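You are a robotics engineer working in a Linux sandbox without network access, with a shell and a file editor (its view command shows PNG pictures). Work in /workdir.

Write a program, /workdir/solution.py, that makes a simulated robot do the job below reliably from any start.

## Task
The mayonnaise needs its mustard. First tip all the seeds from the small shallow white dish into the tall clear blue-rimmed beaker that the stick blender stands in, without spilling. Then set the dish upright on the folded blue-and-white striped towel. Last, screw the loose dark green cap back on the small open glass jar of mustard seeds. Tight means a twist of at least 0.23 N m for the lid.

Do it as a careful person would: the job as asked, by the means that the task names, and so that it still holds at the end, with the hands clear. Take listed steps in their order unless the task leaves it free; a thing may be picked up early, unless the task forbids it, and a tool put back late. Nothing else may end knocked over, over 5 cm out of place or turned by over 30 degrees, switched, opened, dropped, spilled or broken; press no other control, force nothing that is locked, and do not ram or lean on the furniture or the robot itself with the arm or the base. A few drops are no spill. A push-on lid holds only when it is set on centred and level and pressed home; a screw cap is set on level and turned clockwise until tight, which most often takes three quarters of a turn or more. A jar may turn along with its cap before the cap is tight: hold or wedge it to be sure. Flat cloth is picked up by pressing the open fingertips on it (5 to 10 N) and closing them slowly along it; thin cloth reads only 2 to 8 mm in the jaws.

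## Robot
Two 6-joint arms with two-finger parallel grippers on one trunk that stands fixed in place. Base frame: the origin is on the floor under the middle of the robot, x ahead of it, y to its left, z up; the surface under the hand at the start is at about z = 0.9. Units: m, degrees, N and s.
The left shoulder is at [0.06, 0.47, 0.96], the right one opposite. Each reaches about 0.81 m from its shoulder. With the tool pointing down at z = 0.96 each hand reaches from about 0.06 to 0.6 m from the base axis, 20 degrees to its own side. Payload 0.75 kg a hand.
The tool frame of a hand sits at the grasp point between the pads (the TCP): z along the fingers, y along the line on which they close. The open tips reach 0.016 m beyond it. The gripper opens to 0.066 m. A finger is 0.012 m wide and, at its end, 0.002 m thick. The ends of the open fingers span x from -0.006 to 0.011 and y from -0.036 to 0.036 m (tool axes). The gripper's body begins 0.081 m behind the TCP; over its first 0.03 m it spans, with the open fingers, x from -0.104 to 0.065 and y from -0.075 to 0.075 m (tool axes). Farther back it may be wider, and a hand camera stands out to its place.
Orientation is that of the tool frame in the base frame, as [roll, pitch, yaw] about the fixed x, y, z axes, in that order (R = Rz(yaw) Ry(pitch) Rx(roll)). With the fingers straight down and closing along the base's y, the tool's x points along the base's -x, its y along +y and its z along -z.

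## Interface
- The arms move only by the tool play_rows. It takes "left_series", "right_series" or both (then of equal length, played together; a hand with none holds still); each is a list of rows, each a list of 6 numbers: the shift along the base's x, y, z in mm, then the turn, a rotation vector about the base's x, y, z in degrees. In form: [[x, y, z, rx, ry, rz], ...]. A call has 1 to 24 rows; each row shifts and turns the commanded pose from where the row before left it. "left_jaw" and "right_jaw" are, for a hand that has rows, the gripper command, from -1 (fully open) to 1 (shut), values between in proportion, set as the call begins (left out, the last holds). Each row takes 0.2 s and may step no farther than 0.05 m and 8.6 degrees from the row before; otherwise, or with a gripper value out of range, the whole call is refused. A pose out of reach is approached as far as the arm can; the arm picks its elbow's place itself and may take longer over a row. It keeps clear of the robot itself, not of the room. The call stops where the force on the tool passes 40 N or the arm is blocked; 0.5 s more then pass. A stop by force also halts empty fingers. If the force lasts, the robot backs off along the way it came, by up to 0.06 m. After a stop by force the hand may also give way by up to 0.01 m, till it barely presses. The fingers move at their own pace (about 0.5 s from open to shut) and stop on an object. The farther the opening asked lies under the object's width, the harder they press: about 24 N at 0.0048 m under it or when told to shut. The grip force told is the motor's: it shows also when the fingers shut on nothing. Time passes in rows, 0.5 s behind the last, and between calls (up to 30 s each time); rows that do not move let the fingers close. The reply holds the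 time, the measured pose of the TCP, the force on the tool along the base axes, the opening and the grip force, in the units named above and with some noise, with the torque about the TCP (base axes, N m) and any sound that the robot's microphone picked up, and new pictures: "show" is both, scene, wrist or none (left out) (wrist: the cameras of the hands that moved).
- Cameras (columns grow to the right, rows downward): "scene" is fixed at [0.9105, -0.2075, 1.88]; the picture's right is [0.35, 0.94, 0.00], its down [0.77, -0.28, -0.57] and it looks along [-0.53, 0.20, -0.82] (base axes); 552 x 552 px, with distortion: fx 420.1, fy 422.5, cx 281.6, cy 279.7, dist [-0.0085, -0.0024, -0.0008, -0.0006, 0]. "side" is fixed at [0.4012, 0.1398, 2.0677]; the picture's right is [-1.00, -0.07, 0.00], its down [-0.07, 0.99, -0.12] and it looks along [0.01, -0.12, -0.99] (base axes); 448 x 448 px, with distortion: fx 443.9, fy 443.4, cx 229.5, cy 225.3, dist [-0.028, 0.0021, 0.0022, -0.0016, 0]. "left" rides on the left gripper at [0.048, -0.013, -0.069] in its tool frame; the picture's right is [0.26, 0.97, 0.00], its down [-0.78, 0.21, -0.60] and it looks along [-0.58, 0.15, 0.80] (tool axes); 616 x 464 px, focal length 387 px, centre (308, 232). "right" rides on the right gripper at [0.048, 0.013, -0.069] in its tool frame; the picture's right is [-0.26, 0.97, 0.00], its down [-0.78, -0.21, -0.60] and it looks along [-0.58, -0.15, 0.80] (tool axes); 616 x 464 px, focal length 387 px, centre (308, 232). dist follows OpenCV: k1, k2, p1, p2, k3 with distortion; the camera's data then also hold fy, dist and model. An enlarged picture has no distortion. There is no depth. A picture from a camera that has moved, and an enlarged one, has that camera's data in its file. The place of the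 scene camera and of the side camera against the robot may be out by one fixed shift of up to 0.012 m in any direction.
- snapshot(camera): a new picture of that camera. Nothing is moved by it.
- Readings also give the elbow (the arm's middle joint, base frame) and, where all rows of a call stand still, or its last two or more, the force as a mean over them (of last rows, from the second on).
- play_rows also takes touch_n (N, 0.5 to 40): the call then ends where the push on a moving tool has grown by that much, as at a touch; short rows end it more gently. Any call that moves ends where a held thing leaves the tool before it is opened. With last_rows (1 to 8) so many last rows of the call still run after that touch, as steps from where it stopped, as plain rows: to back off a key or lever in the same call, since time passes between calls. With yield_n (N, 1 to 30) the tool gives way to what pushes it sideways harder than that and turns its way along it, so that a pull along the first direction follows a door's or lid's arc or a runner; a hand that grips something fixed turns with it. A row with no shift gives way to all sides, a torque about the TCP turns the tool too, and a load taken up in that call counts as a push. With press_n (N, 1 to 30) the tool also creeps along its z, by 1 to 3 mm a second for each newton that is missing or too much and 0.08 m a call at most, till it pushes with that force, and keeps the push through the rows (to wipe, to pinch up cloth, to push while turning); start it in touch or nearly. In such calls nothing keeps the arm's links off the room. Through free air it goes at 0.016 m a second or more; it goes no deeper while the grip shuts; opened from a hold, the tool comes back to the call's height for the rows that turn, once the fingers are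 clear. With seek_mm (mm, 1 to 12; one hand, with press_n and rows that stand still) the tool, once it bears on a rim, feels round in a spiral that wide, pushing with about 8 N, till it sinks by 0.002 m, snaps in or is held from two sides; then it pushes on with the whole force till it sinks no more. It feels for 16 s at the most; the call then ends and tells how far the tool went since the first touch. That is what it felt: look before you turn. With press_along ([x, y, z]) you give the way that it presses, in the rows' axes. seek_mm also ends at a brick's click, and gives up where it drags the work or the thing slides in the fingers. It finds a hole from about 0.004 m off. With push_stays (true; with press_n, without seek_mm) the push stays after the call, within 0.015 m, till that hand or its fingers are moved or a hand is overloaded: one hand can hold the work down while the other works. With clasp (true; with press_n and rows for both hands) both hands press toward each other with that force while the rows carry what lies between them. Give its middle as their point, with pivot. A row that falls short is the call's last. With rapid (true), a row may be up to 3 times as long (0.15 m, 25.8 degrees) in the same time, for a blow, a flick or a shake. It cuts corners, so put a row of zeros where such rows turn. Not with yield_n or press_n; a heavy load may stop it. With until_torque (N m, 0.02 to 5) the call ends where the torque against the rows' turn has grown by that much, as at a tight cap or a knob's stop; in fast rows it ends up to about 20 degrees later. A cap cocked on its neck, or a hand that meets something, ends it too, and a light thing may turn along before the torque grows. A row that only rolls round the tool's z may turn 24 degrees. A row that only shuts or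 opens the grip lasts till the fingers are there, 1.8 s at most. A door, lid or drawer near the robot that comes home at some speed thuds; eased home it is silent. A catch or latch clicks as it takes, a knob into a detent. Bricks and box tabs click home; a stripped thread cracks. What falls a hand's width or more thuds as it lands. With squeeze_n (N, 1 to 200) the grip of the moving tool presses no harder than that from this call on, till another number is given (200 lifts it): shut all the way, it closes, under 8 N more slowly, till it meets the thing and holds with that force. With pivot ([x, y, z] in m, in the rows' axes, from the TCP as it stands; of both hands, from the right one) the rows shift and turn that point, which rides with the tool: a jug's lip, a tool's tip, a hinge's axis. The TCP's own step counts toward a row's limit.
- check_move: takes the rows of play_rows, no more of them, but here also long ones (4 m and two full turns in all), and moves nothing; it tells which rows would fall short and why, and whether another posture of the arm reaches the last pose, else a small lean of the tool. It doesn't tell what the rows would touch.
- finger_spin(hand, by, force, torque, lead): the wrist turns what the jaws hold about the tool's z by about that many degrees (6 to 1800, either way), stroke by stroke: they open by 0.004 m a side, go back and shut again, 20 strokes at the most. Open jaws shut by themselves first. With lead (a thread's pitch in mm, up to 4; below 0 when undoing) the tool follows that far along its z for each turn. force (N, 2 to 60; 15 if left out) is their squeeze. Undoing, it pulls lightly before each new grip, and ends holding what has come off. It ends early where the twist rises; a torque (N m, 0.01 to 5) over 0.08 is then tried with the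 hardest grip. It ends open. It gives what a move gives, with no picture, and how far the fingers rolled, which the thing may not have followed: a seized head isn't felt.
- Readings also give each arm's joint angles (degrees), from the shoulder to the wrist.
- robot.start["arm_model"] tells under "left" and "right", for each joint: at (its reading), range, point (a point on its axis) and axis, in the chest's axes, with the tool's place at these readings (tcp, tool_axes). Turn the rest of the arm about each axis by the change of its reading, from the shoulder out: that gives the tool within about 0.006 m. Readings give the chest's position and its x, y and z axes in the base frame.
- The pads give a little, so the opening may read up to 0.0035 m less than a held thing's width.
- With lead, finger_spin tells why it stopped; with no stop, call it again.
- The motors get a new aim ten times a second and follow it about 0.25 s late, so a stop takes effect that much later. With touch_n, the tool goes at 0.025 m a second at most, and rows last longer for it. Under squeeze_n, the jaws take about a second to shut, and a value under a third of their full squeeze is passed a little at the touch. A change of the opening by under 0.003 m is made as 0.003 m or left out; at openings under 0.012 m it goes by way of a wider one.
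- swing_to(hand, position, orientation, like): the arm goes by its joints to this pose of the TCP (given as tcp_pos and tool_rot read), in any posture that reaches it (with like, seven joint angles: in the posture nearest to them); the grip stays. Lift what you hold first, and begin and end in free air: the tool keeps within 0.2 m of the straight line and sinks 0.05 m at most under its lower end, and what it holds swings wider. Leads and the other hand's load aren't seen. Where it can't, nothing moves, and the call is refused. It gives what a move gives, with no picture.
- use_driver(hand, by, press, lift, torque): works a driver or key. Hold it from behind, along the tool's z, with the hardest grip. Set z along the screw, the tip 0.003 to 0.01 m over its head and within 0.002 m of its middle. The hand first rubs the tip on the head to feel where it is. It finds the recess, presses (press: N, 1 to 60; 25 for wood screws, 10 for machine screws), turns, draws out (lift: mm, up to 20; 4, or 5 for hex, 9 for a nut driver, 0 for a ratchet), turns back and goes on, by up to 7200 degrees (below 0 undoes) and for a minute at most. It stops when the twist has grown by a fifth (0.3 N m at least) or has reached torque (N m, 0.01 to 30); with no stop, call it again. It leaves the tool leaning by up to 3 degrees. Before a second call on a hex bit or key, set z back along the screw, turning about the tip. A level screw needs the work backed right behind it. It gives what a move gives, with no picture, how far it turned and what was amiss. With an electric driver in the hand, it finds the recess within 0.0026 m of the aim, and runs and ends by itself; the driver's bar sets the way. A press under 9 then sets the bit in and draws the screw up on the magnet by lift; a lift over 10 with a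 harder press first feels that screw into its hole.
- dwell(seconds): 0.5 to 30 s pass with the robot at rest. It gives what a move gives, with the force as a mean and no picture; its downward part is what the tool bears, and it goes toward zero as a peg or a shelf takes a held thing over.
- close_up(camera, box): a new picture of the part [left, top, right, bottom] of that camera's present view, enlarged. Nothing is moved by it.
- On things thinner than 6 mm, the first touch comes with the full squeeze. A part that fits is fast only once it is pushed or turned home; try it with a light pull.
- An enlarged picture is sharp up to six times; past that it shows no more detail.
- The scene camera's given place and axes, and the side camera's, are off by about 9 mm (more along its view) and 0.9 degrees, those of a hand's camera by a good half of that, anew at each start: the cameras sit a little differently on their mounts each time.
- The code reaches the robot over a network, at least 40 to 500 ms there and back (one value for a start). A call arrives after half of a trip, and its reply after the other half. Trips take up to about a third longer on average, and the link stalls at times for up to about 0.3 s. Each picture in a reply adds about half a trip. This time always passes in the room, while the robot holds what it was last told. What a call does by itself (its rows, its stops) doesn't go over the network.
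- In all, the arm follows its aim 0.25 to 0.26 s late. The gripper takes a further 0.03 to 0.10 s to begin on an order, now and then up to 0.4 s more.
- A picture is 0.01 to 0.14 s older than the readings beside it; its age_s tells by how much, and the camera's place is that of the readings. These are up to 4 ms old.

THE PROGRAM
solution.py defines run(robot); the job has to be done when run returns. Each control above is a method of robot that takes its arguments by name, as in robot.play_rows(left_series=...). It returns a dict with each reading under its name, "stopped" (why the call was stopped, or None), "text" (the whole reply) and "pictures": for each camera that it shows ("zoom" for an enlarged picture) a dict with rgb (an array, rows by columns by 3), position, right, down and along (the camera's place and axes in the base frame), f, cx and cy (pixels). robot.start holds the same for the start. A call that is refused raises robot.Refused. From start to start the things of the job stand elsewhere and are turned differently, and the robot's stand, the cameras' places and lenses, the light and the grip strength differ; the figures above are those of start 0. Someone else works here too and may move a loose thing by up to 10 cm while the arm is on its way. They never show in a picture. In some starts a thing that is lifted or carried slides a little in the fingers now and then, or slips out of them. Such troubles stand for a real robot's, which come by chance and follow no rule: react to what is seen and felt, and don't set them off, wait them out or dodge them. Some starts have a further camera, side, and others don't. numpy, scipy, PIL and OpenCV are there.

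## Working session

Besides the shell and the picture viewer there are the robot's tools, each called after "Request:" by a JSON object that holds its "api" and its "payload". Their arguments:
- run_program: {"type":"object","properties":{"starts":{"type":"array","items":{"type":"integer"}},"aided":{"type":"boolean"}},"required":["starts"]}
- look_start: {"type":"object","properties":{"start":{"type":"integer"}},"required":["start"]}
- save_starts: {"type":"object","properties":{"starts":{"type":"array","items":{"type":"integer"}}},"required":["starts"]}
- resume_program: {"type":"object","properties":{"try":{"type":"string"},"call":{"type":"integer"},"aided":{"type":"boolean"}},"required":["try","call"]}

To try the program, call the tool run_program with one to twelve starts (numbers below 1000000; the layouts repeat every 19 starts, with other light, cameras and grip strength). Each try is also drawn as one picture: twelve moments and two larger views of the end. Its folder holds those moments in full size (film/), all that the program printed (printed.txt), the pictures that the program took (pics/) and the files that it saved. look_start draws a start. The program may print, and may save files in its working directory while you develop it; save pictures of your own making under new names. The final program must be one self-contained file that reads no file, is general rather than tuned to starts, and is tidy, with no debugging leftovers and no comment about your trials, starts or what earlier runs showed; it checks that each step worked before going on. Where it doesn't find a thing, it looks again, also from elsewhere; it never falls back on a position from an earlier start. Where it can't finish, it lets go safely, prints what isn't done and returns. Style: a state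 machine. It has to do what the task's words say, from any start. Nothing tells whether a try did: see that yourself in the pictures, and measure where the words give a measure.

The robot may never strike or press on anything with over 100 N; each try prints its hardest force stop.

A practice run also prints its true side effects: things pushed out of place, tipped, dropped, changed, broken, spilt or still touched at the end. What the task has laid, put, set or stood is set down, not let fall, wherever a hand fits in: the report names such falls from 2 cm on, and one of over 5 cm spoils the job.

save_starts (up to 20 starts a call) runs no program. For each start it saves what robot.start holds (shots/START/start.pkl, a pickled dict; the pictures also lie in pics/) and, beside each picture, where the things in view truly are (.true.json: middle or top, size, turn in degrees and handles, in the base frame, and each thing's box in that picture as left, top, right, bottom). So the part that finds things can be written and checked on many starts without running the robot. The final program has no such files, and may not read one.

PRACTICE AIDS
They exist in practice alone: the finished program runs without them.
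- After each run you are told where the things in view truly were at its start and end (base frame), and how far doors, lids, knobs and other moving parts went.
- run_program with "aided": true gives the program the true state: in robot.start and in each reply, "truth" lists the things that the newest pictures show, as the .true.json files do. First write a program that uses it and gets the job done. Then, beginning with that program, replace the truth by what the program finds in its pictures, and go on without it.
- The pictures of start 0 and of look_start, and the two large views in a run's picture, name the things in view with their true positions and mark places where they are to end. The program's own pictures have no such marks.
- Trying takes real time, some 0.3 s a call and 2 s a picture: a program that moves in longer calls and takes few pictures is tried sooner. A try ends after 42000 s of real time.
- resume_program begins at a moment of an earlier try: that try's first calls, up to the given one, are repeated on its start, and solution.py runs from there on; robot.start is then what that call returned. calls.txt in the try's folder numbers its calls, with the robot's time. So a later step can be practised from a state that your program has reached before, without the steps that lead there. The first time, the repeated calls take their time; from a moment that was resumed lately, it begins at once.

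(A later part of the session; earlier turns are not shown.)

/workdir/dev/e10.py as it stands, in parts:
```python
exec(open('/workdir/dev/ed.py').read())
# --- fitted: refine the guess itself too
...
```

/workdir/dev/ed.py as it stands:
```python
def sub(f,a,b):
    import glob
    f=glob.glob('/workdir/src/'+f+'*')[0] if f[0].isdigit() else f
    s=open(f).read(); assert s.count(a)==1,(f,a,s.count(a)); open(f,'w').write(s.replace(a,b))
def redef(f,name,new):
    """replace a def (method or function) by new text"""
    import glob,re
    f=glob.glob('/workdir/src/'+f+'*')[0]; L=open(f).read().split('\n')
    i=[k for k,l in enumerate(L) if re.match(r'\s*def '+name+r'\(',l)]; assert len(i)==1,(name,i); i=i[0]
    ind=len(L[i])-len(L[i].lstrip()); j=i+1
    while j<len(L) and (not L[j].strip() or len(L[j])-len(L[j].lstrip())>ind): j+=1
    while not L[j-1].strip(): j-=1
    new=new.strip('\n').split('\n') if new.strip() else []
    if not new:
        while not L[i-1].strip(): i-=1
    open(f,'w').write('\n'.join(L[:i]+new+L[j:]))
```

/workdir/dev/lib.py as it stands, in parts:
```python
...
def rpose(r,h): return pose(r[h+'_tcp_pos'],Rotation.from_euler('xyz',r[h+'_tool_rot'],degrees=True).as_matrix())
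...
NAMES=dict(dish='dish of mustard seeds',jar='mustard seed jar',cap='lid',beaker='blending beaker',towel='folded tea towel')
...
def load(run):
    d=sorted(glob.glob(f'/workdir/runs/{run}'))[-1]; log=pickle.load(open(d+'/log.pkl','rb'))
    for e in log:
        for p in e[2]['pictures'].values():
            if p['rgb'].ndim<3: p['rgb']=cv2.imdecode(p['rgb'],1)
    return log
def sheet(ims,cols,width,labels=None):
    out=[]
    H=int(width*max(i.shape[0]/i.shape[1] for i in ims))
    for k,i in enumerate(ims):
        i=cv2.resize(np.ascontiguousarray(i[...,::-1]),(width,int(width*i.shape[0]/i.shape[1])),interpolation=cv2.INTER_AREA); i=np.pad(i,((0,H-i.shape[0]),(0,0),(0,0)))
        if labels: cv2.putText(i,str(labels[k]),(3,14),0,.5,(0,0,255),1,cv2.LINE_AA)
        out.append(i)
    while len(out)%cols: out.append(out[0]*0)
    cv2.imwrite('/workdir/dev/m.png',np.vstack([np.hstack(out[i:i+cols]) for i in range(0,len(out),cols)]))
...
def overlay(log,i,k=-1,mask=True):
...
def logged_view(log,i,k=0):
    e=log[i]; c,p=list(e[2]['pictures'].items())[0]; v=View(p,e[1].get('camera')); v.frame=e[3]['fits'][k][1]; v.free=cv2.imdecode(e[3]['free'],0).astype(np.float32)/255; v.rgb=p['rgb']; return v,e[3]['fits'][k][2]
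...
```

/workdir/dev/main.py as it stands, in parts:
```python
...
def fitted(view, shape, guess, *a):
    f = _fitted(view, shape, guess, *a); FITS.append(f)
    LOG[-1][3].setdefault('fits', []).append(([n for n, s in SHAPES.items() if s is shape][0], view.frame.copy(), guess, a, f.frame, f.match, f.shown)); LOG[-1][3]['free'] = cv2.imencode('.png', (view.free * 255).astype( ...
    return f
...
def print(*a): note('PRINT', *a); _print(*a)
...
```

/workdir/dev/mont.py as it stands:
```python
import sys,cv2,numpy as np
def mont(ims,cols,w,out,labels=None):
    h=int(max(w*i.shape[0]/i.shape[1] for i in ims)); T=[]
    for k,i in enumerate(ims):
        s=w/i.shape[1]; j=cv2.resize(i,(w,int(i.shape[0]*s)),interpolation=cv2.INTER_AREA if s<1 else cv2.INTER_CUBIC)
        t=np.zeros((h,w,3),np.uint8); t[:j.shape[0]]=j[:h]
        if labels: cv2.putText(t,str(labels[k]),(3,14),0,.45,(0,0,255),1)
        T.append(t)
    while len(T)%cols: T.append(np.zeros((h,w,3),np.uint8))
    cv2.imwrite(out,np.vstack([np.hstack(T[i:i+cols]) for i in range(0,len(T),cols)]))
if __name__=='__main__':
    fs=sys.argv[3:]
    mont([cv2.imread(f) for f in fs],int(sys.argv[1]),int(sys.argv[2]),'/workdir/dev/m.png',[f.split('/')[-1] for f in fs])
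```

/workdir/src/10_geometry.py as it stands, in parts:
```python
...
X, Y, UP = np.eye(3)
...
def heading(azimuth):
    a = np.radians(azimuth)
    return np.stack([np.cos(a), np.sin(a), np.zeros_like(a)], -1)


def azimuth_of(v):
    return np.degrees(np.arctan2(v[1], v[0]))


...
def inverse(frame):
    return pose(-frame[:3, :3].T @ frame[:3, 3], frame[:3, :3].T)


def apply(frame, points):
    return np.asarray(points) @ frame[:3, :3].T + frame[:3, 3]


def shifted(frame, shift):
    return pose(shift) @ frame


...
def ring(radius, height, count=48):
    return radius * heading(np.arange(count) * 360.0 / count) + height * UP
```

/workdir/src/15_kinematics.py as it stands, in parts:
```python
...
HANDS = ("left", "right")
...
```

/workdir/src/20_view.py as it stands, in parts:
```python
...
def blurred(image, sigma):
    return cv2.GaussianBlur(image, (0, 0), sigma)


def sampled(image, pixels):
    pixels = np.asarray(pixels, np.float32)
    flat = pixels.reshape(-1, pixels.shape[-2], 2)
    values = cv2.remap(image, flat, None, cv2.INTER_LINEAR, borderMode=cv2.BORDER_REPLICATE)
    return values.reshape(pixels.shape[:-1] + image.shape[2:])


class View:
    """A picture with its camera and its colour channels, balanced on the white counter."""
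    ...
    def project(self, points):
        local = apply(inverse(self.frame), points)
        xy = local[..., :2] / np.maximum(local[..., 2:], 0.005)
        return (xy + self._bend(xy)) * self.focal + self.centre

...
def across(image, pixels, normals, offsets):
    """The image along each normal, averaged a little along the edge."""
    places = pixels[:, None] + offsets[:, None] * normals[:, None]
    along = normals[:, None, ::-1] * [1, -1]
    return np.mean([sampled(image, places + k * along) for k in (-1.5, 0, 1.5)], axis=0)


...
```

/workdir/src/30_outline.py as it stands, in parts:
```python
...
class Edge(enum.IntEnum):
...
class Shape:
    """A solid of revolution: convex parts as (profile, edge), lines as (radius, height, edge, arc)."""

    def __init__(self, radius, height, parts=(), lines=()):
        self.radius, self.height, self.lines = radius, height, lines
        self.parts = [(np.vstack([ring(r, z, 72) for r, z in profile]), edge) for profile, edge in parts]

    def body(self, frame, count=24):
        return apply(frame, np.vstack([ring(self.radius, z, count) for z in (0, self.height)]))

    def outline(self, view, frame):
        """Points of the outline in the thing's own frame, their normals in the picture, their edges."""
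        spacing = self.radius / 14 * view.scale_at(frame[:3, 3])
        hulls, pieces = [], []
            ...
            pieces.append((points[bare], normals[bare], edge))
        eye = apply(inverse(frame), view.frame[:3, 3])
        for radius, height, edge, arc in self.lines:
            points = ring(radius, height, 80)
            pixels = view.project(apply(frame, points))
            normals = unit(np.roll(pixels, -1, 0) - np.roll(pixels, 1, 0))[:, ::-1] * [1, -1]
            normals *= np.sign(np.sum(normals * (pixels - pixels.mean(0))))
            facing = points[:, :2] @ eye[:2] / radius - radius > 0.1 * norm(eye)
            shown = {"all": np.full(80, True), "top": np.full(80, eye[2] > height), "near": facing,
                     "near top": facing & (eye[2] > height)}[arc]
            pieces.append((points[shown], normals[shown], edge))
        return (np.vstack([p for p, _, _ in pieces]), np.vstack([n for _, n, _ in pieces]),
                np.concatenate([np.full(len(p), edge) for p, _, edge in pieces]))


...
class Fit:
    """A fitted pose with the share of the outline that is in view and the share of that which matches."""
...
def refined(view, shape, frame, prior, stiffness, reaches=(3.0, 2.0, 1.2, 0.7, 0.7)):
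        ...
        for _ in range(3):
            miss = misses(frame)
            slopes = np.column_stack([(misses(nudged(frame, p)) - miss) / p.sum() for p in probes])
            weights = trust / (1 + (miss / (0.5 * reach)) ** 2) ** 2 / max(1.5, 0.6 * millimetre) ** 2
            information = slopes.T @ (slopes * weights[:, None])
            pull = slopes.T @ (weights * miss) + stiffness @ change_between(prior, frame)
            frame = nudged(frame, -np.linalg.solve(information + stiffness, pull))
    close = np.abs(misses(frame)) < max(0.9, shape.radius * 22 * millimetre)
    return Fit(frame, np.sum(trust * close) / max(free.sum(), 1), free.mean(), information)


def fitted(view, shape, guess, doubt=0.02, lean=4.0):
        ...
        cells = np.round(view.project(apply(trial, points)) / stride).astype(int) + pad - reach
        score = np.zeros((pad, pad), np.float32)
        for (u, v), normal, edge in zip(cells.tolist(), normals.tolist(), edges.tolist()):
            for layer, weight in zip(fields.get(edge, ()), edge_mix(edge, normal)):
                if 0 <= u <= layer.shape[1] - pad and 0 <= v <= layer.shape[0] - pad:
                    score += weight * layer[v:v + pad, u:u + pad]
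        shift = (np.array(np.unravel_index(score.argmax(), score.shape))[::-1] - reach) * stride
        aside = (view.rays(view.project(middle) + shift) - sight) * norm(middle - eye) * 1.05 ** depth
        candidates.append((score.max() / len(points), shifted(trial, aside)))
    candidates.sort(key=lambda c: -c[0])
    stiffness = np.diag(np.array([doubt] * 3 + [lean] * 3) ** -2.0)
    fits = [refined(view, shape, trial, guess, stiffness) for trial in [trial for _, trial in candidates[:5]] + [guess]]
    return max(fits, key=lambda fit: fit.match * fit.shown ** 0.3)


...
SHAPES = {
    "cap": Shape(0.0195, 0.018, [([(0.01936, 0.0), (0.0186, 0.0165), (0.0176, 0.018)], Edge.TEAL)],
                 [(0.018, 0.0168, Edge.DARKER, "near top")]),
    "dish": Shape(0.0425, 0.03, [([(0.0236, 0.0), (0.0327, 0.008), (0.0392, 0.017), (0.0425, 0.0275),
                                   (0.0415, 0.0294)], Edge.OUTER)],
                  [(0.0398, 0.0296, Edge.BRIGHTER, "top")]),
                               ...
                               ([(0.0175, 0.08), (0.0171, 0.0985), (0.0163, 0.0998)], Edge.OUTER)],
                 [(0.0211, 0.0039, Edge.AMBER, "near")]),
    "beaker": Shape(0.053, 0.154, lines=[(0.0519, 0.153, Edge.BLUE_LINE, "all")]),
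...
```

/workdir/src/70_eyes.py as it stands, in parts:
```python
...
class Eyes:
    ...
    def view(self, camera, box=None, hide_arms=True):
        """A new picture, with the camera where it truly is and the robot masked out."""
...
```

```bash
cd /workdir && cat > dev/t72.py <<'E'
# true motion of the held dish in the hand, from aided runs
exec(open('/workdir/dev/lib.py').read())
import os,re
def true_of(r,name):
    t=r.get('truth')
    if not t: return None
    if isinstance(t,dict): t=t.get('things') or [x for v in t.values() for x in (v['things'] if isinstance(v,dict) else v)]
    return next((x for x in t if x['name']==name),None)
for d in sorted(sum([glob.glob('/workdir/runs/'+a) for a in sys.argv[1:]],[])):
    run=os.path.basename(d)
    try: log=pickle.load(open(d+'/log.pkl','rb'))
    except Exception: continue
    for h in HANDS:
        out=[];ref=None
        for i,e in enumerate(log):
            r=e[2]
            if h+'_series' not in e[1]: continue
            t=true_of(r,NAMES['dish'])
            if t is None or r[h+'_width']>.0115 or r[h+'_grip_force']<10:
                if len(out)>1: print(run[:3],run[9:],h[0],*out)
                out=[];ref=None; continue
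            T=rpose(r,h); p=apply(inverse(T),t['centre'])
            if ref is None: ref=p; up=T[2,:3]; last=None
            s=(round((ref-p)@up*1e3),round(r[h+'_width']*1e3,1))
            if last is None or abs(s[0]-last[0])>1 or abs(s[1]-last[1])>.35: out.append(f'{s[0]}/{s[1]}'); last=s
E
python dev/t72.py '01[0-9]*' '020*' '022*' 2>&1 | tail -50
```

```text
010 3 l 0/7.4 5/7.4 2/7.4 -2/7.4 -5/6.5 -3/6.2 8/3.6
010 8 l 0/7.7 6/3.4 3/3.4 6/3.2 8/2.6 11/2.1 6/2.1 9/1.9 7/1.9 1/2.6 -1/3.0 -5/3.5 -10/4.8
011 1 l 0/7.5 -2/7.5 -2/7.0 4/2.3
011 1 r 0/2.1 -3/2.1
011 10 l 0/5.0 7/3.9 9/3.9 5/3.9 6/3.1 5/2.2 11/2.2
011 7 l 0/7.7 7/7.7 9/7.7 1/7.7 -2/7.7 0/7.7 9/7.7 6/7.7
012 12 l 0/3.2 -3/2.6 3/2.6 5/2.2 0/2.2 7/1.9 5/1.9
012 12 r 0/2.9 2/2.6 0/2.6
012 9 l 0/7.5 -3/7.5 -6/7.5 2/7.5 -7/7.5 -3/7.5 -6/7.3
016 0 l 0/6.7 2/6.7 9/2.7
016 0 l 0/7.0 8/3.8 3/3.8 8/3.8 4/3.8
016 0 r 0/3.0 -1/2.4
016 3 l 0/7.9 5/7.9 -2/7.9 -4/7.9 6/7.9 6/2.6
016 4 l 0/3.0 2/3.0
016 4 l 0/4.2 3/3.6 -3/3.6 2/3.6 4/3.6 -4/3.6
016 4 r 0/2.5 2/2.4
016 9 l 0/7.3 -5/7.1 -8/7.1 1/7.1 -9/7.0 -4/7.0
017 0 l 0/3.0 131/0.0
017 0 l 0/6.7 1/3.8 3/3.8 5/3.8
017 0 r 0/7.3 -2/7.3
017 3 l 0/1.9 -4/1.9 9/1.7 27/0.0
017 4 l 0/3.6 1/3.1 3/3.0 8/3.0 3/3.0 6/2.9
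017 4 r 0/2.9 2/2.9
017 9 l 0/7.5 -5/7.5 -7/7.5 1/7.5 -8/7.3 -3/7.3
018 11 l 0/8.4 -3/8.2 -5/8.2 2/8.2 -5/8.2 -2/8.2 -4/8.2
018 11 r 0/8.4 -3/8.2
018 14 l 0/7.8 2/7.8 0/7.8 2/7.8
018 15 l 0/9.4 2/9.1 0/9.1 -4/9.1
018 16 l 0/9.7 3/8.9
018 16 l 0/8.6 -2/8.6 6/2.7 9/2.4 19/1.9 16/1.9 12/1.9 2/2.4 -7/0.0
018 17 l 0/8.5 5/8.3 8/8.3 1/8.3 8/8.3
018 18 l 0/9.9 2/9.6 -5/9.6 -8/9.6 6/9.1 8/9.1 6/9.1 -6/9.1 -4/9.0
018 6 l 0/7.3 12/7.3 16/7.3 2/7.3 -2/7.3 16/7.3 2/7.3 -2/7.3 15/7.3 1/7.0 -2/7.0 15/7.0 12/7.0
018 6 r 0/7.8 2/7.8
018 8 l 0/9.4 3/9.0 2/7.7 6/7.7 2/7.7 2/6.6 3/2.9
020 16 l 0/9.5 2/8.9 8/2.4 6/2.4 8/2.2 6/2.4
022 40 l 0/9.0 10/2.3 18/2.0 5/2.0 6/1.6 8/1.6 18/1.6 13/1.6 10/2.0 7/2.0
022 41 l 0/9.5 5/9.5 -3/9.5 -3/9.1 6/9.1 4/9.1 6/8.8
022 42 l 0/8.6 2/8.4 7/8.4 2/8.2 5/8.2
022 44 l 0/8.0 13/8.0 17/8.0 3/8.0 -1/8.0 1/8.0 17/8.0 6/8.0
022 44 r 0/7.6 4/7.6
```

```bash
cd /workdir && cat dev/slides.py; python dev/slides.py '018*' '021*' '022*' 2>&1 | cut -c1-200 | tail -50
```

```text
import pickle,sys,glob,os,numpy as np
for d in sorted(glob.glob('/workdir/runs/'+(sys.argv[1] if len(sys.argv)>1 else '*'))):
    if not os.path.exists(d+'/notes.txt'): continue
    log=pickle.load(open(d+'/log.pkl','rb'))
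    for h in('left','right'):
        s='';shut=False;w=None
        for i,e in enumerate(log):
            c,k,r=e[:3]
            if h+'_series' not in k: continue
            W,F,z=r[h+'_width']*1e3,r[h+'_grip_force'],r[h+'_tcp_pos'][2]
            if h+'_jaw' in k:
                if s and moved: print(os.path.basename(d),h[0],s,f'| end {r["clock"]-t0:.0f}s')
                shut=k[h+'_jaw']>.99 and W<15; s=f'[{i}] w{W:.1f} F{F:.0f}' if shut else ''; w=W; t0=tl=r['clock']; z0=z; moved=False
            elif shut:
                moved=True
                if abs(W-w)>.5: s+=f'  ({tl-t0:.0f}-{r["clock"]-t0:.0f}s dz{(z-z0)*100:.0f}) w{W:.1f} F{F:.0f}'+(' OUT' if r['stopped'] and 'left the tool' in r['stopped'] else ''); w=W
                tl=r['clock']
        if s and moved: print(os.path.basename(d),h[0],s)
018_start11 l [46] w8.4 F33 | end 47s
018_start11 r [86] w8.4 F33 | end 14s
018_start14 l [41] w7.8 F23 | end 43s
018_start14 r [79] w8.2 F23 | end 15s
018_start15 l [44] w9.4 F28 | end 43s
018_start16 l [42] w9.7 F22  (0-2s dz2) w8.9 F22  (2-9s dz19) w15.9 F22 | end 12s
018_start16 l [302] w8.6 F22  (36-42s dz22) w2.7 F22  (59-64s dz6) w1.9 F22  (73-75s dz2) w0.0 F16 OUT | end 79s
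018_start16 l [374] w7.8 F22 | end 16s
018_start17 l [40] w8.5 F33 | end 46s
018_start18 l [49] w9.9 F33  (12-19s dz23) w9.1 F33 | end 51s
018_start6 l [42] w7.3 F33 | end 90s
018_start6 r [111] w7.8 F33 | end 15s
018_start8 l [42] w9.4 F23  (2-10s dz19) w7.7 F24  (33-39s dz6) w6.6 F23  (45-47s dz2) w2.9 F23 | end 49s
```

```bash
cd /workdir; python dev/slides.py '02[12]*' 2>&1 | cut -c1-200 | tail -30; for r in 021_start39 021_start40 021_start42 021_start45 021_start46 018_start8 018_start16 022_start42; do echo $r $(grep -o "held dish m[0-9.]* s[0-9.]* w[0-9.]* F[0-9]* depth [-0-9.]*" runs/$r/notes.txt | awk '{printf "%s/%s(%s) ", substr($5,2), $8, substr($3,3)}'); grep -o "held cap m[0-9.]* s[0-9.]* w[0-9.]* F[0-9]* \[[^]]*\]\|in hand \[[^]]*\]" runs/$r/notes.txt | sed 's/.*\[//; s/\]//' | awk '{printf "%s ", $3} END{print ""}' | cut -c1-100; done
```

```text
021_start39 l [47] w8.7 F29  (17-23s dz24) w2.5 F29 | end 62s
021_start39 r [94] w8.7 F28  (0-2s dz3) w8.1 F29  (2-7s dz7) w1.9 F29  (15-17s dz2) w2.5 F29  (17-19s dz2) w3.1 F29 | end 22s
021_start40 l [40] w9.0 F33  (32-39s dz6) w7.4 F33 | end 50s
021_start40 r [93] w0.0 F20 | end 7s
021_start41 l [41] w9.8 F18  (20-26s dz24) w9.1 F17 | end 50s
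021_start42 l [40] w8.6 F26  (28-34s dz18) w7.2 F26 | end 47s
021_start42 r [80] w7.8 F26  (2-7s dz6) w3.6 F26 | end 15s
021_start43 l [38] w8.7 F22 | end 42s
021_start43 r [75] w8.7 F22 | end 16s
021_start44 l [47] w9.5 F33  (0-2s dz2) w8.7 F33 | end 47s
021_start44 r [86] w8.4 F32 | end 16s
021_start45 l [40] w9.0 F33 | end 45s
021_start45 r [79] w6.7 F33 | end 15s
021_start46 l [47] w7.7 F32  (29-35s dz19) w6.8 F33  (35-42s dz6) w2.3 F33 | end 54s
021_start47 l [43] w9.2 F26  (2-10s dz19) w8.5 F25  (46-47s dz2) w7.4 F26 | end 51s
021_start48 l [43] w8.8 F33 | end 50s
021_start48 r [85] w7.5 F33 | end 18s
022_start40 l [39] w9.0 F32  (0-2s dz3) w2.3 F34  (18-24s dz23) w1.6 F34 | end 50s
022_start41 l [42] w9.5 F20  (46-48s dz2) w8.8 F20 | end 50s
022_start42 l [45] w8.6 F26 | end 42s
022_start42 r [81] w9.1 F26 | end 15s
022_start44 l [46] w8.0 F32 | end 45s
022_start44 r [88] w7.6 F33 | end 15s
021_start39 8.7/13.4(.96) 8.4/12.9(.94) 8.4/13.6(.73) 2.5/11.2(.89) 2.5/10.9(.90) 2.5/11.8(.86) 8.1/13.3(.91) 8.1/13.3(.91) 1.9/16.7(.99)
21.3 21.2 21.3 21.2 21.2 21.3 21.2 21.2 21.2 21.2 21.3 
021_start40 8.6/12.7(.97) 8.6/10.5(.88) 8.6/11.8(.80) 8.6/12.1(.73) 8.6/12.2(.78) 7.4/13.2(.93)

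021_start42 8.4/12.2(.95) 8.4/11.8(.66) 8.4/11.5(.76) 7.2/12.8(.73) 7.2/12.8(.78) 7.2/13.5(.89) 7.8/17.6(.91) 7.8/17.6(.94) 3.6/10.3(.90)
19.1 19.2 19.4 19.4 19.2 19.5 19.4 19.2 19.2 19. 19.3 19.2 19. 19.2 19.4 18.6 18.9 18.9 18.7 18.8 18
021_start45 9.0/14.9(.97) 8.8/14.7(.83) 8.8/13.4(.86) 8.8/16.6(.86) 8.8/13.2(.81) 8.5/15.5(.90) 6.7/14.9(.88) 6.7/14.8(.89) 6.7/15.5(.96)
20.2 20.4 20.3 20.4 20.5 20.5 20.3 20.5 20.4 20.3 20.4 20.5 
021_start46 7.7/14.3(.82) 7.7/13.6(.65) 7.7/13.9(.63) 6.8/15.2(.71) 6.8/14.9(.65) 2.3/10.0(.89)
21.3 21.5 23.5 23.5 23.5 23.5 23.5 23.5 23.5 23.6 
018_start8 9.0/12.0(.87) 7.7/12.0(.85) 7.7/11.0(.82) 6.6/13.3(.83)
20.6 20.8 20.9 20.9 20.9 
018_start16 8.9/12.7(.80) 8.6/14.5(.80) 8.6/14.7(.62) 8.4/14.8(.75) 8.4/14.8(.77) 2.4/9.6(.73) 1.9/9.6(.34) 7.8/15.1(.90) 7.8/15.1(.93)
20.4 20.9 21.4 22.7 21.3 22.5 20.8 
022_start42 8.4/13.0(.92) 8.4/12.9(.76) 8.4/14.7(.69) 8.2/12.5(.86) 8.2/12.7(.83) 8.2/12.2(.88) 9.1/13.1(.93) 9.1/13.0(.90) 9.1/12.8(.92)
19.8 20. 20.1 20.1 20.1 20.1 20.1 20. 20. 20.1 20.1 20.1 20. 20.1 20.1 20.1 20.2 
```

```bash
cd /workdir && grep -l mouths.pkl dev/*.py; for s in 41 42 44; do echo $s; grep "mouth\|cap at\|=====.*_CAP\|neck" runs/022_start$s/notes.txt | sed 's/ m[01].[0-9]* tilt [0-9]* in hand [^|]*//; s/rel yaw.*//' | grep -B1 "mouth\|SCREW" | grep -v "^--" | cut -c1-100 | head -14; done; python - <<'E'
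exec(open('/workdir/dev/lib.py').read())
ims=[];lab=[]
for run,idx in (('022_start40',[140,143]),('022_start41',None),('022_start44',None)):
    log=load(run)
    for i in idx or [next(i for i,e in enumerate(log) if 'mouth' in e[3])]:
        v,_=logged_view(log,i); m=log[i][3]['mouth']; c=v.project(m['point']); k=2.0; o=c-[100,100]
        im=cv2.warpAffine(v.rgb,np.array([[k,0,-o[0]*k],[0,k,-o[1]*k]]),(400,400),flags=cv2.INTER_CUBIC); im=(255*(im/255.)**.6).astype(np.uint8)
        for off,col in ((0,(0,255,0)),(m['r'][0],(255,0,0))):
            for p in (v.project(m['point']+off+ring(.0176,0,24))-o)*k: cv2.circle(im,tuple(p.astype(int).tolist()),1,col,-1)
        ims.append(im); lab.append(f'{run[9:]} {i}')
sheet(ims,4,400,lab)
E
```

```text
dev/t53.py
dev/t54.py
41
[135] cap at [ -1.8  -0.1 100.1]| true [ -2.  -2. 100.] tilt 0 
[136] mouth [-1. -7.] clear 0.24 jar m0.43 s0.40 [-2.6  1. ] z 0.9025
[140] cap at [  0.2  -0.3 104. ]| true [  0.  -2. 104.] tilt 1 
[141] mouth [-4.4  5.2] clear 0.23 jar m0.39 s0.44 [-0.5 -3.1] z 0.8975
[144] cap at [ -0.9   0.3 103.6]| true [ -1.  -1. 103.] tilt 0 
[145] mouth [ 1.  -4.2] clear 0.21 jar m0.43 s0.40 [-2.3  0.2] z 0.9030
[149] cap at [  0.4   0.1 103. ]| true [  0.  -2. 103.] tilt 1 
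[150] mouth [-5.8  5.8] clear 0.23 jar m0.46 s0.43 [ 0.1 -4.3] z 0.8973
[161] cap at [  0.3  -1.  102.5]| true [  0.  -3. 103.] tilt 1 
[162] mouth [-1.2 -6.4] clear 0.22 jar m0.44 s0.40 [-1.2  1.5] z 0.9033
[166] cap at [  0.1   0.7 103.8]| true [  0.  -1. 104.] tilt 1 
[167] mouth [ 3. -6.] clear 0.22 jar m0.43 s0.40 [-2.1 -0.1] z 0.9015
[171] cap at [ -1.5   1.  102.2]| true [ -2.  -1. 102.] tilt 0 
[172] mouth [-7.   4.6] clear 0.19 jar m0.49 s0.42 [ 1.2 -4.1] z 0.8974
42
[163] cap at [  0.4  -0.5 103.8]| true [  1.  -2. 105.] tilt 1 
[164] mouth [ 0.6 -2.4] clear 0.47 jar m0.93 s0.36 [-0.1 -0.1] z 0.8990
[168] cap at [ -0.2  -0.2 103.2]| true [  1.   0. 104.] tilt 1 
[169] mouth [-0.6 -1. ] clear 0.55 jar m0.94 s0.36 [0.2 0.2] z 0.8994
[173] cap at [  0.1   1.2 103.4]| true [  1.   2. 104.] tilt 1 
[174] mouth [0.4 1.6] clear 0.50 jar m0.92 s0.36 [0.3 0.2] z 0.8996
[178] cap at [ -0.    0.2 103. ]| true [  1.   1. 104.] tilt 1 
[179] mouth [-0.2  0.4] clear 0.60 jar m0.95 s0.37 [0.1 0. ] z 0.8994
[188] cap at [  0.1   0.  104.4]| true [  1.   0. 105.] tilt 1 
[189] mouth [0.6 0.2] clear 0.53 jar m0.92 s0.36 [ 0.1 -0. ] z 0.8993
[200] cap at [  0.1  -0.6 104. ]| true [  1.   0. 103.] tilt 1 
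[201] mouth [ 0.8 -0.2] clear 0.56 jar m0.93 s0.36 [ 0.3 -0. ] z 0.8996
[205] cap at [  0.6   0.1 104.4]| true [  0.   0. 103.] tilt 1 
[206] mouth [0.8 0. ] clear 0.58 jar m0.93 s0.37 [0.3 0. ] z 0.8996
44
[163] cap at [  0.8  -0.1 104.1]| true [  1.  -1. 102.] tilt 1 
[164] mouth [2.  1.2] clear 0.47 jar m0.92 s0.39 [-0.2 -0.6] z 0.9027
[166] cap at [ -0.5   0.2 103. ]| true [ -1.  -2. 102.] tilt 1 
[167] mouth [-1.   0.4] clear 0.58 jar m0.92 s0.38 [-0.6 -0.9] z 0.9022
[171] cap at [  0.5  -0.8 102.5]| true [  0.  -3. 101.] tilt 1 
[172] mouth [ 0.4 -1.4] clear 0.59 jar m0.92 s0.39 [-0.3 -0.7] z 0.9025
[175] cap at [ -0.2   0.2 103.6]| true [  0.  -1. 102.] tilt 1 
[176] mouth [-0.4  0.4] clear 0.52 jar m0.92 s0.38 [-0.3 -0.4] z 0.9028
[180] cap at [ 1.2  0.3 89.8]| true [ 1.  0. 89.] tilt 1 
[180] ===== SCREW_CAP t 277.300
[191] ===== SCREW_CAP t 300.500
[203] ===== SCREW_CAP t 330.700
```

View /workdir/dev/m.png

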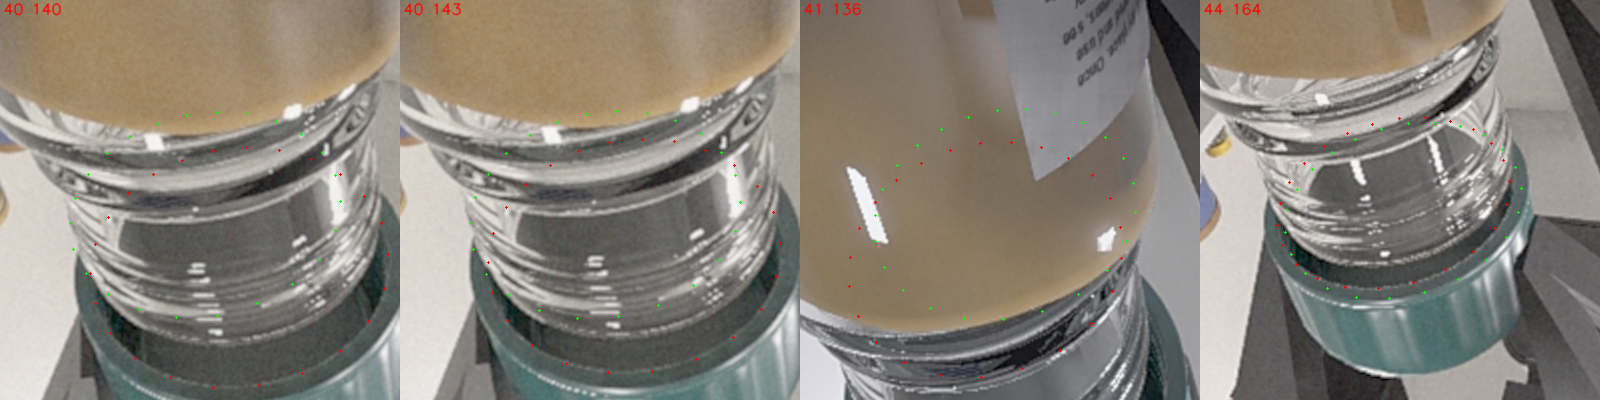

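```bash
cd /workdir && for s in 40 41; do sed -n '/HOLD_JAR/,/GRIP_CAP/p' runs/022_start$s/notes.txt | head -16 | cut -c1-150; done; python - <<'E'
exec(open('/workdir/dev/lib.py').read())
ims=[];lab=[]
for run in ('022_start40','022_start41'):
    log=load(run); m=next(i for i,e in enumerate(log) if 'mouth' in e[3])
    idx=[i for i in range(m) if log[i][1].get('camera')=='right' and 'fits' in log[i][3]][-2:]+[m]
    for i in idx:
        im=overlay(log,i,0); v,g=logged_view(log,i)
        for p in v.project(apply(g,SHAPES['jar'].outline(v,g)[0]))[::3]: cv2.circle(im,tuple(np.clip(p,-999,9999).astype(int).tolist()),2,(0,0,255),-1)
        ims.append(im); lab.append(f'{run[9:]} {i}')
sheet(ims,3,500,lab)
E
```

```text
[73] ===== HOLD_JAR t 118.600
[75] see jar right m0.81 s1.00 c0.58 [ 2.6 -1.7] chi 3
[80]   no jar right m0.52 s0.33 c0.00 [9.4 3.4] 
[82] see jar scene m0.92 s1.00 c1.00 [ 2.7 -1.7] chi 4
[82] line up jar
[84]   no jar right m0.48 s0.77 c0.00 [39.8 -4.2] 
[84] see jar right m0.81 s0.40 c0.47 [ 1.9 -1.5] chi 15
[86] see jar right m0.81 s0.44 c1.00 [ 2.  -1.5] chi 6
[86] line up jar
[88] see jar right m0.85 s0.45 c1.00 [ 1.9 -1.6] chi 4
[108] ===== SIGHT_NECK t 185.900
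[110] see jar scene m0.93 s0.67 c0.99 [ 1.6 -1.1] chi 1
[114] not on jar m0.77 s1.00 [ 1.6  3.5 72.3] tilt 2.6 turned 0 | true [ 84. 182.   0.] tilt 0 rel yaw 106 jar yaw 164 tilt 0 z 0.95
[120] neck [0.3382 0.0663 0.9005] counter 0.9016 m0.87 s0.66 [-0.   0.1 -0.4] m0.99 s0.59 [0.1 0.1 0. ] m0.89 s0.61 [-0.3  0.4  0.2]
[120] twist 0.02(106,164)
[120] ===== GRIP_CAP t 204.900
[77] ===== HOLD_JAR t 119.700
[79] see jar right m0.85 s1.00 c0.39 [ 6.8 -1.2] chi 7
[83]   no jar right m0.75 s0.24 c0.88 [-2.5  0.7] 
[85] see jar scene m0.92 s1.00 c0.99 [ 7.1 -1.3] chi 5
[85] line up jar
[90] see jar scene m0.92 s1.00 c0.99 [ 7.4 -1.3] chi 5
[90] see jar right m0.72 s0.54 c1.00 [ 8.6 -0.3] chi 29
[90] line up jar
[94] see jar scene m0.86 s0.96 c0.99 [ 8.7 -0.4] chi 5
[94] see jar right m0.78 s0.57 c1.00 [9.6 0.3] chi 24
[102] ===== SIGHT_NECK t 162.400
[104] see jar scene m0.82 s0.80 c0.99 [9.2 0.7] chi 1
[108] not on jar m0.72 s1.00 [ 3.1 -0.4 74.4] tilt 3.2 turned 0 | true [ 79. 149.   0.] tilt 0 rel yaw 99 jar yaw 171 tilt 0 z 0.95
[114] neck [0.3501 0.1021 0.8983] counter 0.8989 m0.91 s0.64 [ 0.1  0.1 -0.1] m0.73 s0.79 [0.5 0.  0.2] m0.80 s0.56 [-0.5  0.1  0. ]
[114] twist 0.05(99,171)
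[114] ===== GRIP_CAP t 180.000
```

View /workdir/dev/m.png

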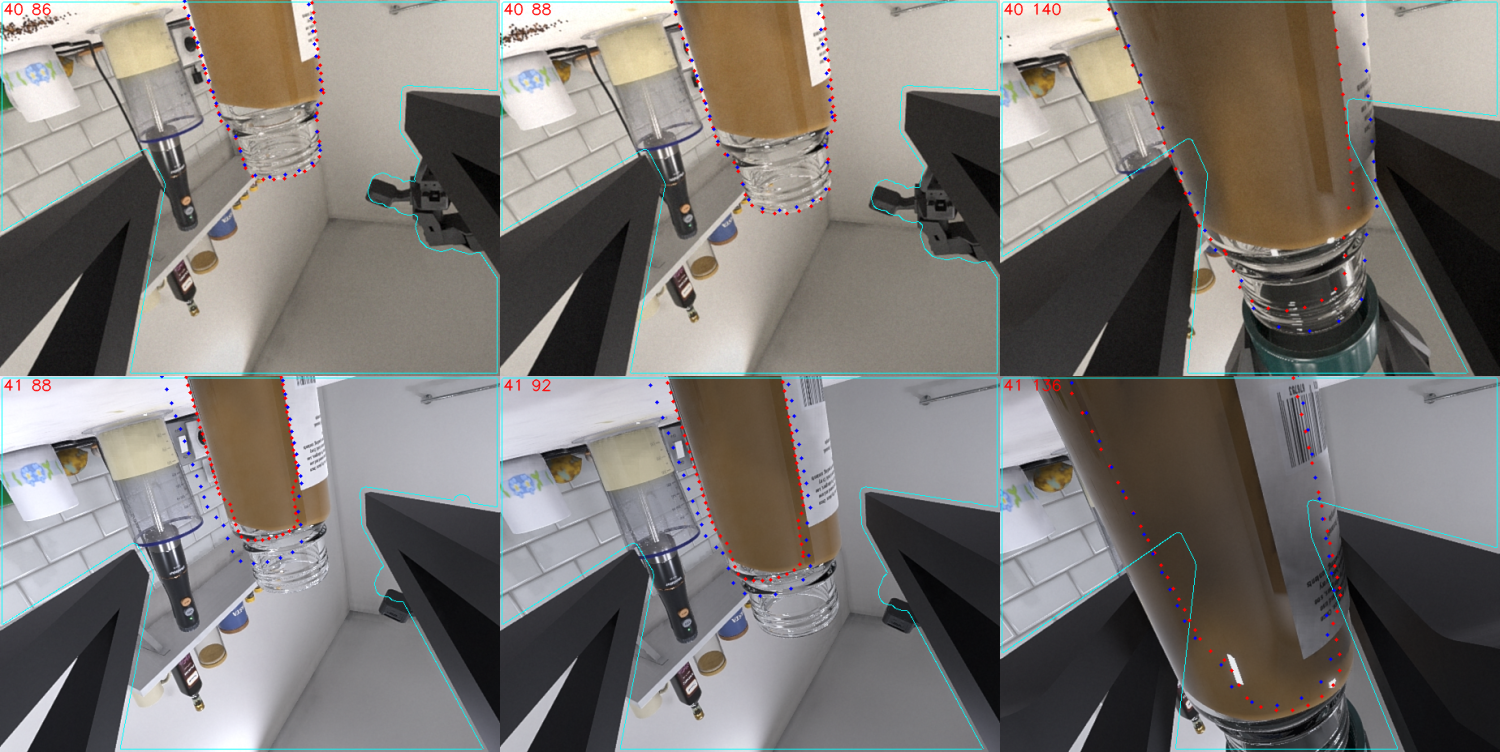

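```bash
cd /workdir && cat > dev/t73.py <<'E'
# collect level right-camera views of the jar
exec(open('/workdir/dev/lib.py').read())
import os
out=[]
for d in sorted(sum([glob.glob('/workdir/runs/'+a) for a in sys.argv[1:]],[])):
    run=os.path.basename(d)
    try: log=pickle.load(open(d+'/log.pkl','rb'))
    except Exception: continue
    ms=[i for i,e in enumerate(log) if 'mouth' in e[3]]
    if not ms: continue
    pre=[i for i in range(ms[0]) if log[i][1].get('camera')=='right' and 'fits' in log[i][3] and log[i][3]['fits'][0][0]=='jar']
    for kind,i in [('pre',i) for i in pre[-1:]]+[('held',ms[0])]:
        e=log[i]; out.append((run,kind,i,e[2]['pictures']['right'],e[3]['fits'][0],e[3]['free']))
pickle.dump(out,open('/workdir/dev/jars.pkl','wb')); print(len(out))
E
python dev/t73.py '017*' '018*' '021*' '022*'
python - <<'E'
exec(open('dev/ed.py').read())
sub('30','''            shown = {"all": np.full(80, True), "top": np.full(80, eye[2] > height), "near": facing,
                     "near top": facing & (eye[2] > height)}[arc]''','''            shown = {"all": np.full(80, True), "top": np.full(80, eye[2] > height), "near": facing,
                     "near top": facing & (eye[2] > height), "near below": facing & (eye[2] < height - 0.01)}[arc]''')
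E
cat > dev/t74.py <<'E'
exec(open('/workdir/dev/lib.py').read())
def views():
    for run,kind,i,p,f,free in pickle.load(open('/workdir/dev/jars.pkl','rb')):
        p=dict(p,rgb=cv2.imdecode(p['rgb'],1)); v=View(p,'right'); v.frame=f[1]; v.free=cv2.imdecode(free,0).astype(np.float32)/255; v.rgb=p['rgb']; yield f'{run[:3]} {run[9:]} {kind}',v,f
if __name__=='__main__':
  for n,v,f in views():
    if f[5]<.85: continue
    fr=f[4]; eye=apply(inverse(fr),v.frame[:3,3]); az=azimuth_of(eye); o=[]
    for a in ((-60,-35),(-20,20),(35,60)):
        zs=np.arange(.06,.085,.0002); pts=.0205*heading(az+np.linspace(*a,20))[None]+zs[:,None,None]*UP
        prof=sampled(blurred(v.amber,1),v.project(apply(fr,pts))).mean(1); o.append(round(zs[np.gradient(prof).argmin()]*1e3,1))
    print(n,f'm{f[5]:.2f}',o,end=' | ')
E
python dev/t74.py 2>&1 | tail -20
```

```text
50
017 0 held m0.91 [np.float64(69.8), np.float64(65.0), np.float64(76.0)] | 017 3 pre m0.88 [np.float64(72.2), np.float64(69.4), np.float64(67.0)] | 017 4 pre m0.87 [np.float64(72.6), np.float64(71.2), np.float64(69.6)] | 017 4 held m0.94 [np.float64(73.0), np.float64(72.2), np.float64(70.6)] | 017 9 held m0.88 [np.float64(70.6), np.float64(68.4), np.float64(65.2)] | 018 11 pre m0.86 [np.float64(72.4), np.float64(72.6), np.float64(71.2)] | 018 11 held m0.92 [np.float64(72.4), np.float64(72.8), np.float64(71.8)] | 018 14 pre m0.86 [np.float64(72.6), np.float64(70.6), np.float64(69.6)] | 018 14 held m0.93 [np.float64(72.4), np.float64(71.6), np.float64(70.2)] | 018 16 held m0.92 [np.float64(71.0), np.float64(69.2), np.float64(66.8)] | 018 17 pre m0.91 [np.float64(69.4), np.float64(65.4), np.float64(65.6)] | 018 17 held m0.92 [np.float64(69.0), np.float64(65.4), np.float64(65.6)] | 018 18 held m0.86 [np.float64(71.2), np.float64(69.4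), np.float64(66.0)] | 018 6 held m0.91 [np.float64(70.8), np.float64(69.4), np.float64(66.4)] | 018 8 held m0.89 [np.float64(64.6), np.float64(66.0), np.float64(69.0)] | 021 39 held m0.88 [np.float64(72.8), np.float64(72.0), np.float64(69.8)] | 021 41 held m0.90 [np.float64(73.8), np.float64(71.4), np.float64(69.0)] | 021 42 pre m0.90 [np.float64(72.4), np.float64(71.2), np.float64(69.6)] | 021 43 held m0.89 [np.float64(66.2), np.float64(65.2), np.float64(66.8)] | 021 44 held m0.92 [np.float64(71.2), np.float64(69.4), np.float64(66.4)] | 021 45 pre m0.86 [np.float64(66.6), np.float64(65.8), np.float64(67.4)] | 021 45 held m0.85 [np.float64(66.2), np.float64(65.6), np.float64(67.2)] | 021 46 pre m0.86 [np.float64(65.2), np.float64(66.4), np.float64(70.2)] | 021 46 held m0.87 [np.float64(65.6), np.float64(67.0), np.float64(70.8)] | 021 47 held m0.87 [np.float64(70.4), np.float64(68.4), np.float64(65.4)] | 021 48 held m0.86 [np.float64(68.0), np.float64(64.6), np.float64(65.2)] | 022 40 pre m0.85 [np.float64(71.2), np.float64(69.0), np.float64(65.4)] | 022 42 pre m0.90 [np.float64(73.0), np.float64(72.0), np.float64(70.0)] | 022 42 held m0.93 [np.float64(72.8), np.float64(71.8), np.float64(70.2)] | 022 44 held m0.92 [np.float64(70.8), np.float64(69.2), np.float64(66.2)] | 
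```

```bash
cd /workdir && python - <<'E'
exec(open('dev/ed.py').read())
sub('30',''', "near below": facing & (eye[2] < height - 0.01)}[arc]''','''}[arc]''')
sub('30','''    """A solid of revolution: convex parts as (profile, edge), lines as (radius, height, edge, arc)."""

    def __init__(self, radius, height, parts=(), lines=()):
        self.radius, self.height, self.lines = radius, height, lines
''','''    """A solid of revolution: convex parts as (profile, edge), lines as (radius, height, edge, arc)."""

    def __init__(self, radius, height, parts=(), lines=(), is_amber=False):
        self.radius, self.height, self.lines, self.is_amber = radius, height, lines, is_amber
''')
sub('30','''    return Fit(frame, np.sum(trust * close) / max(free.sum(), 1), free.mean(), information)''',
'''    votes = trust * close
    if shape.is_amber:
        # An outline that cuts through the jar's filling has taken the label's edge for the jar's.
        filling = across(blurred(view.amber, 1), pixels, normals, np.linspace(-2, 2 + millimetre, 5)).min(1) > 0.08
        votes = votes - 2.0 * free * filling
    return Fit(frame, votes.sum() / max(free.sum(), 1), free.mean(), information)''')
sub('30','''        candidates.append((score.max() / len(points), shifted(trial, aside)))
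    candidates.sort(key=lambda c: -c[0])
''','''        candidates.append((score.max() / len(points), depth, shifted(trial, aside)))
    candidates.sort(key=lambda candidate: -candidate[0])
    order = [depth for _, depth, _ in candidates]
    trials = [trial for i, (_, depth, trial) in enumerate(candidates) if i < 3 or i == order.index(depth)]
''')
sub('30','''for trial in [trial for _, trial in candidates[:5]] + [guess]]''','''for trial in trials + [guess]]''')
E
cat > dev/t75.py <<'E'
exec(open('/workdir/dev/t74.py').read().replace("__name__=='__main__'","0"))
import time
ims=[];lab=[];t=time.time()
for n,v,f in views():
    if sys.argv[1] not in n: continue
    fit=fitted(v,SHAPES['jar'],f[2],*((.014,3.0) if 'held' in n else (.03,4.0)))
    im=v.rgb.copy()
    for p in v.project(apply(fit.frame,SHAPES['jar'].outline(v,fit.frame)[0]))[::2]: cv2.circle(im,tuple(np.clip(p,-999,9999).astype(int).tolist()),3,(255,0,0),-1)
    ims.append(im[:,130:530]); lab.append(f'{n[:7]} {f[5]:.2f}>{fit.match:.2f}')
sheet(ims,9,200,lab); print((time.time()-t)/len(ims))
E
python dev/t75.py held 2>&1 | tail; cp dev/m.png dev/m0.png; python dev/t75.py pre 2>&1 | tail
```

```text
Traceback (most recent call last):
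  File "/workdir/dev/t75.py", line 10, in <module>
    sheet(ims,9,200,lab); print((time.time()-t)/len(ims))
    ~~~~~^^^^^^^^^^^^^^^
  File "<string>", line 34, in sheet
ValueError: index can't contain negative values
Traceback (most recent call last):
  File "/workdir/dev/t75.py", line 10, in <module>
    sheet(ims,9,200,lab); print((time.time()-t)/len(ims))
    ~~~~~^^^^^^^^^^^^^^^
  File "<string>", line 34, in sheet
ValueError: index can't contain negative values
```

View /workdir/dev/m0.png

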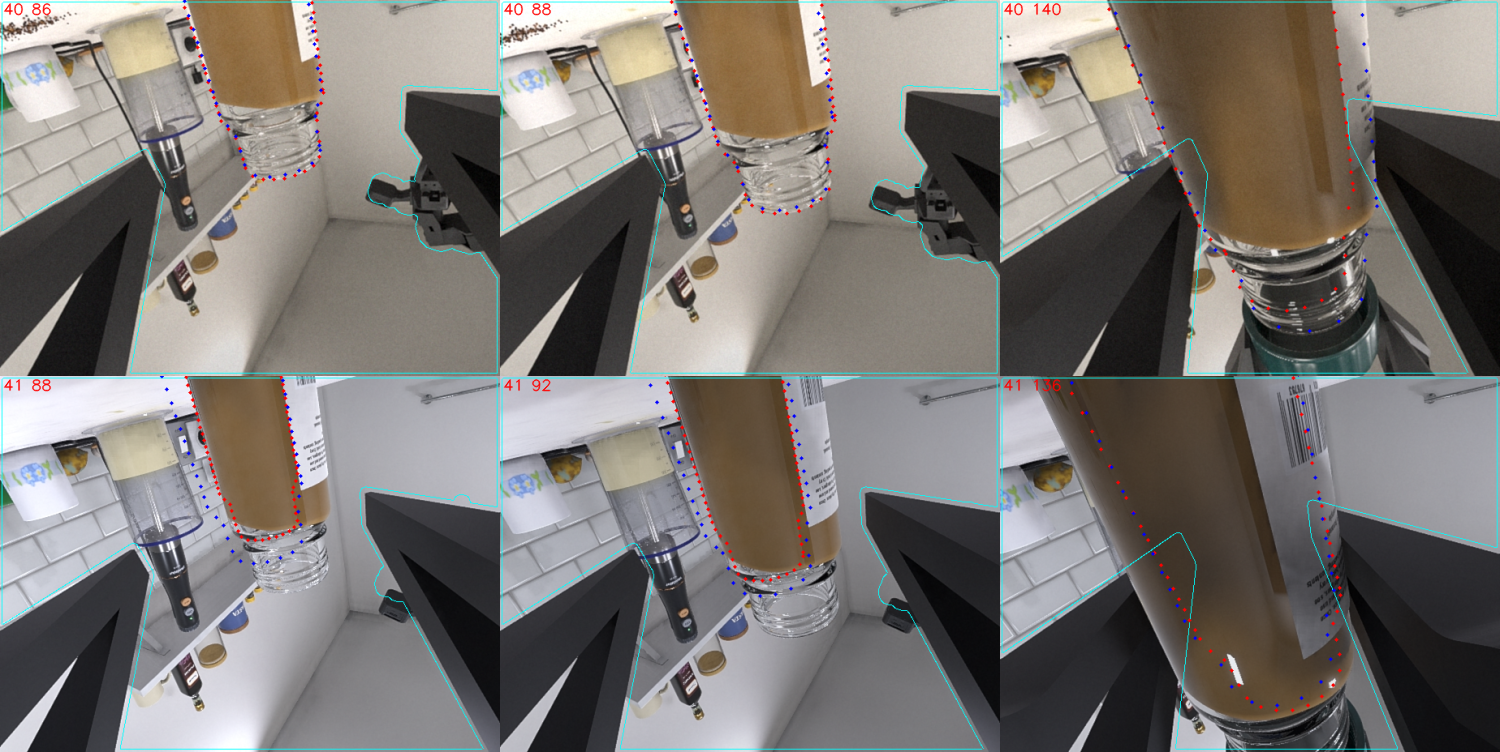

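View /workdir/dev/m.png

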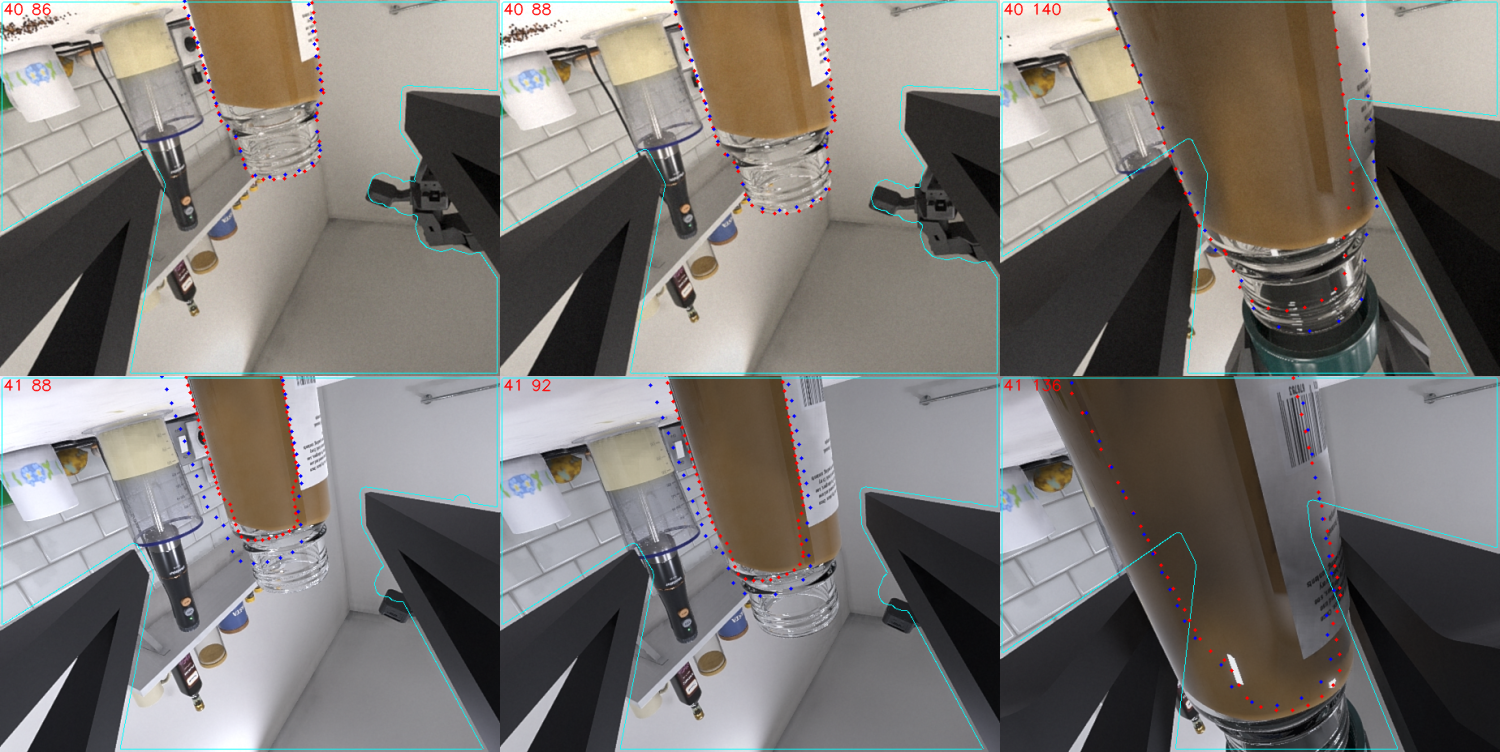

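```bash
cd /workdir && python - <<'E'
exec(open('dev/ed.py').read())
sub('dev/lib.py','H=int(width*max(i.shape[0]/i.shape[1] for i in ims))','H=int(width*max(i.shape[0]/i.shape[1] for i in ims))+1')
sub('30','[(0.0211, 0.0039, Edge.AMBER, "near")])','[(0.0211, 0.0039, Edge.AMBER, "near")], is_amber=True)')
E
python dev/t75.py held 2>&1 | tail -5; cp dev/m.png dev/m0.png; python dev/t75.py pre 2>&1 | tail -5; python -c "
import cv2,numpy as np
cv2.imwrite('dev/m.png',np.vstack([cv2.imread('dev/m0.png'),cv2.imread('dev/m.png')]))"
```

```text
0.31173675537109374
0.5684856796264648
```

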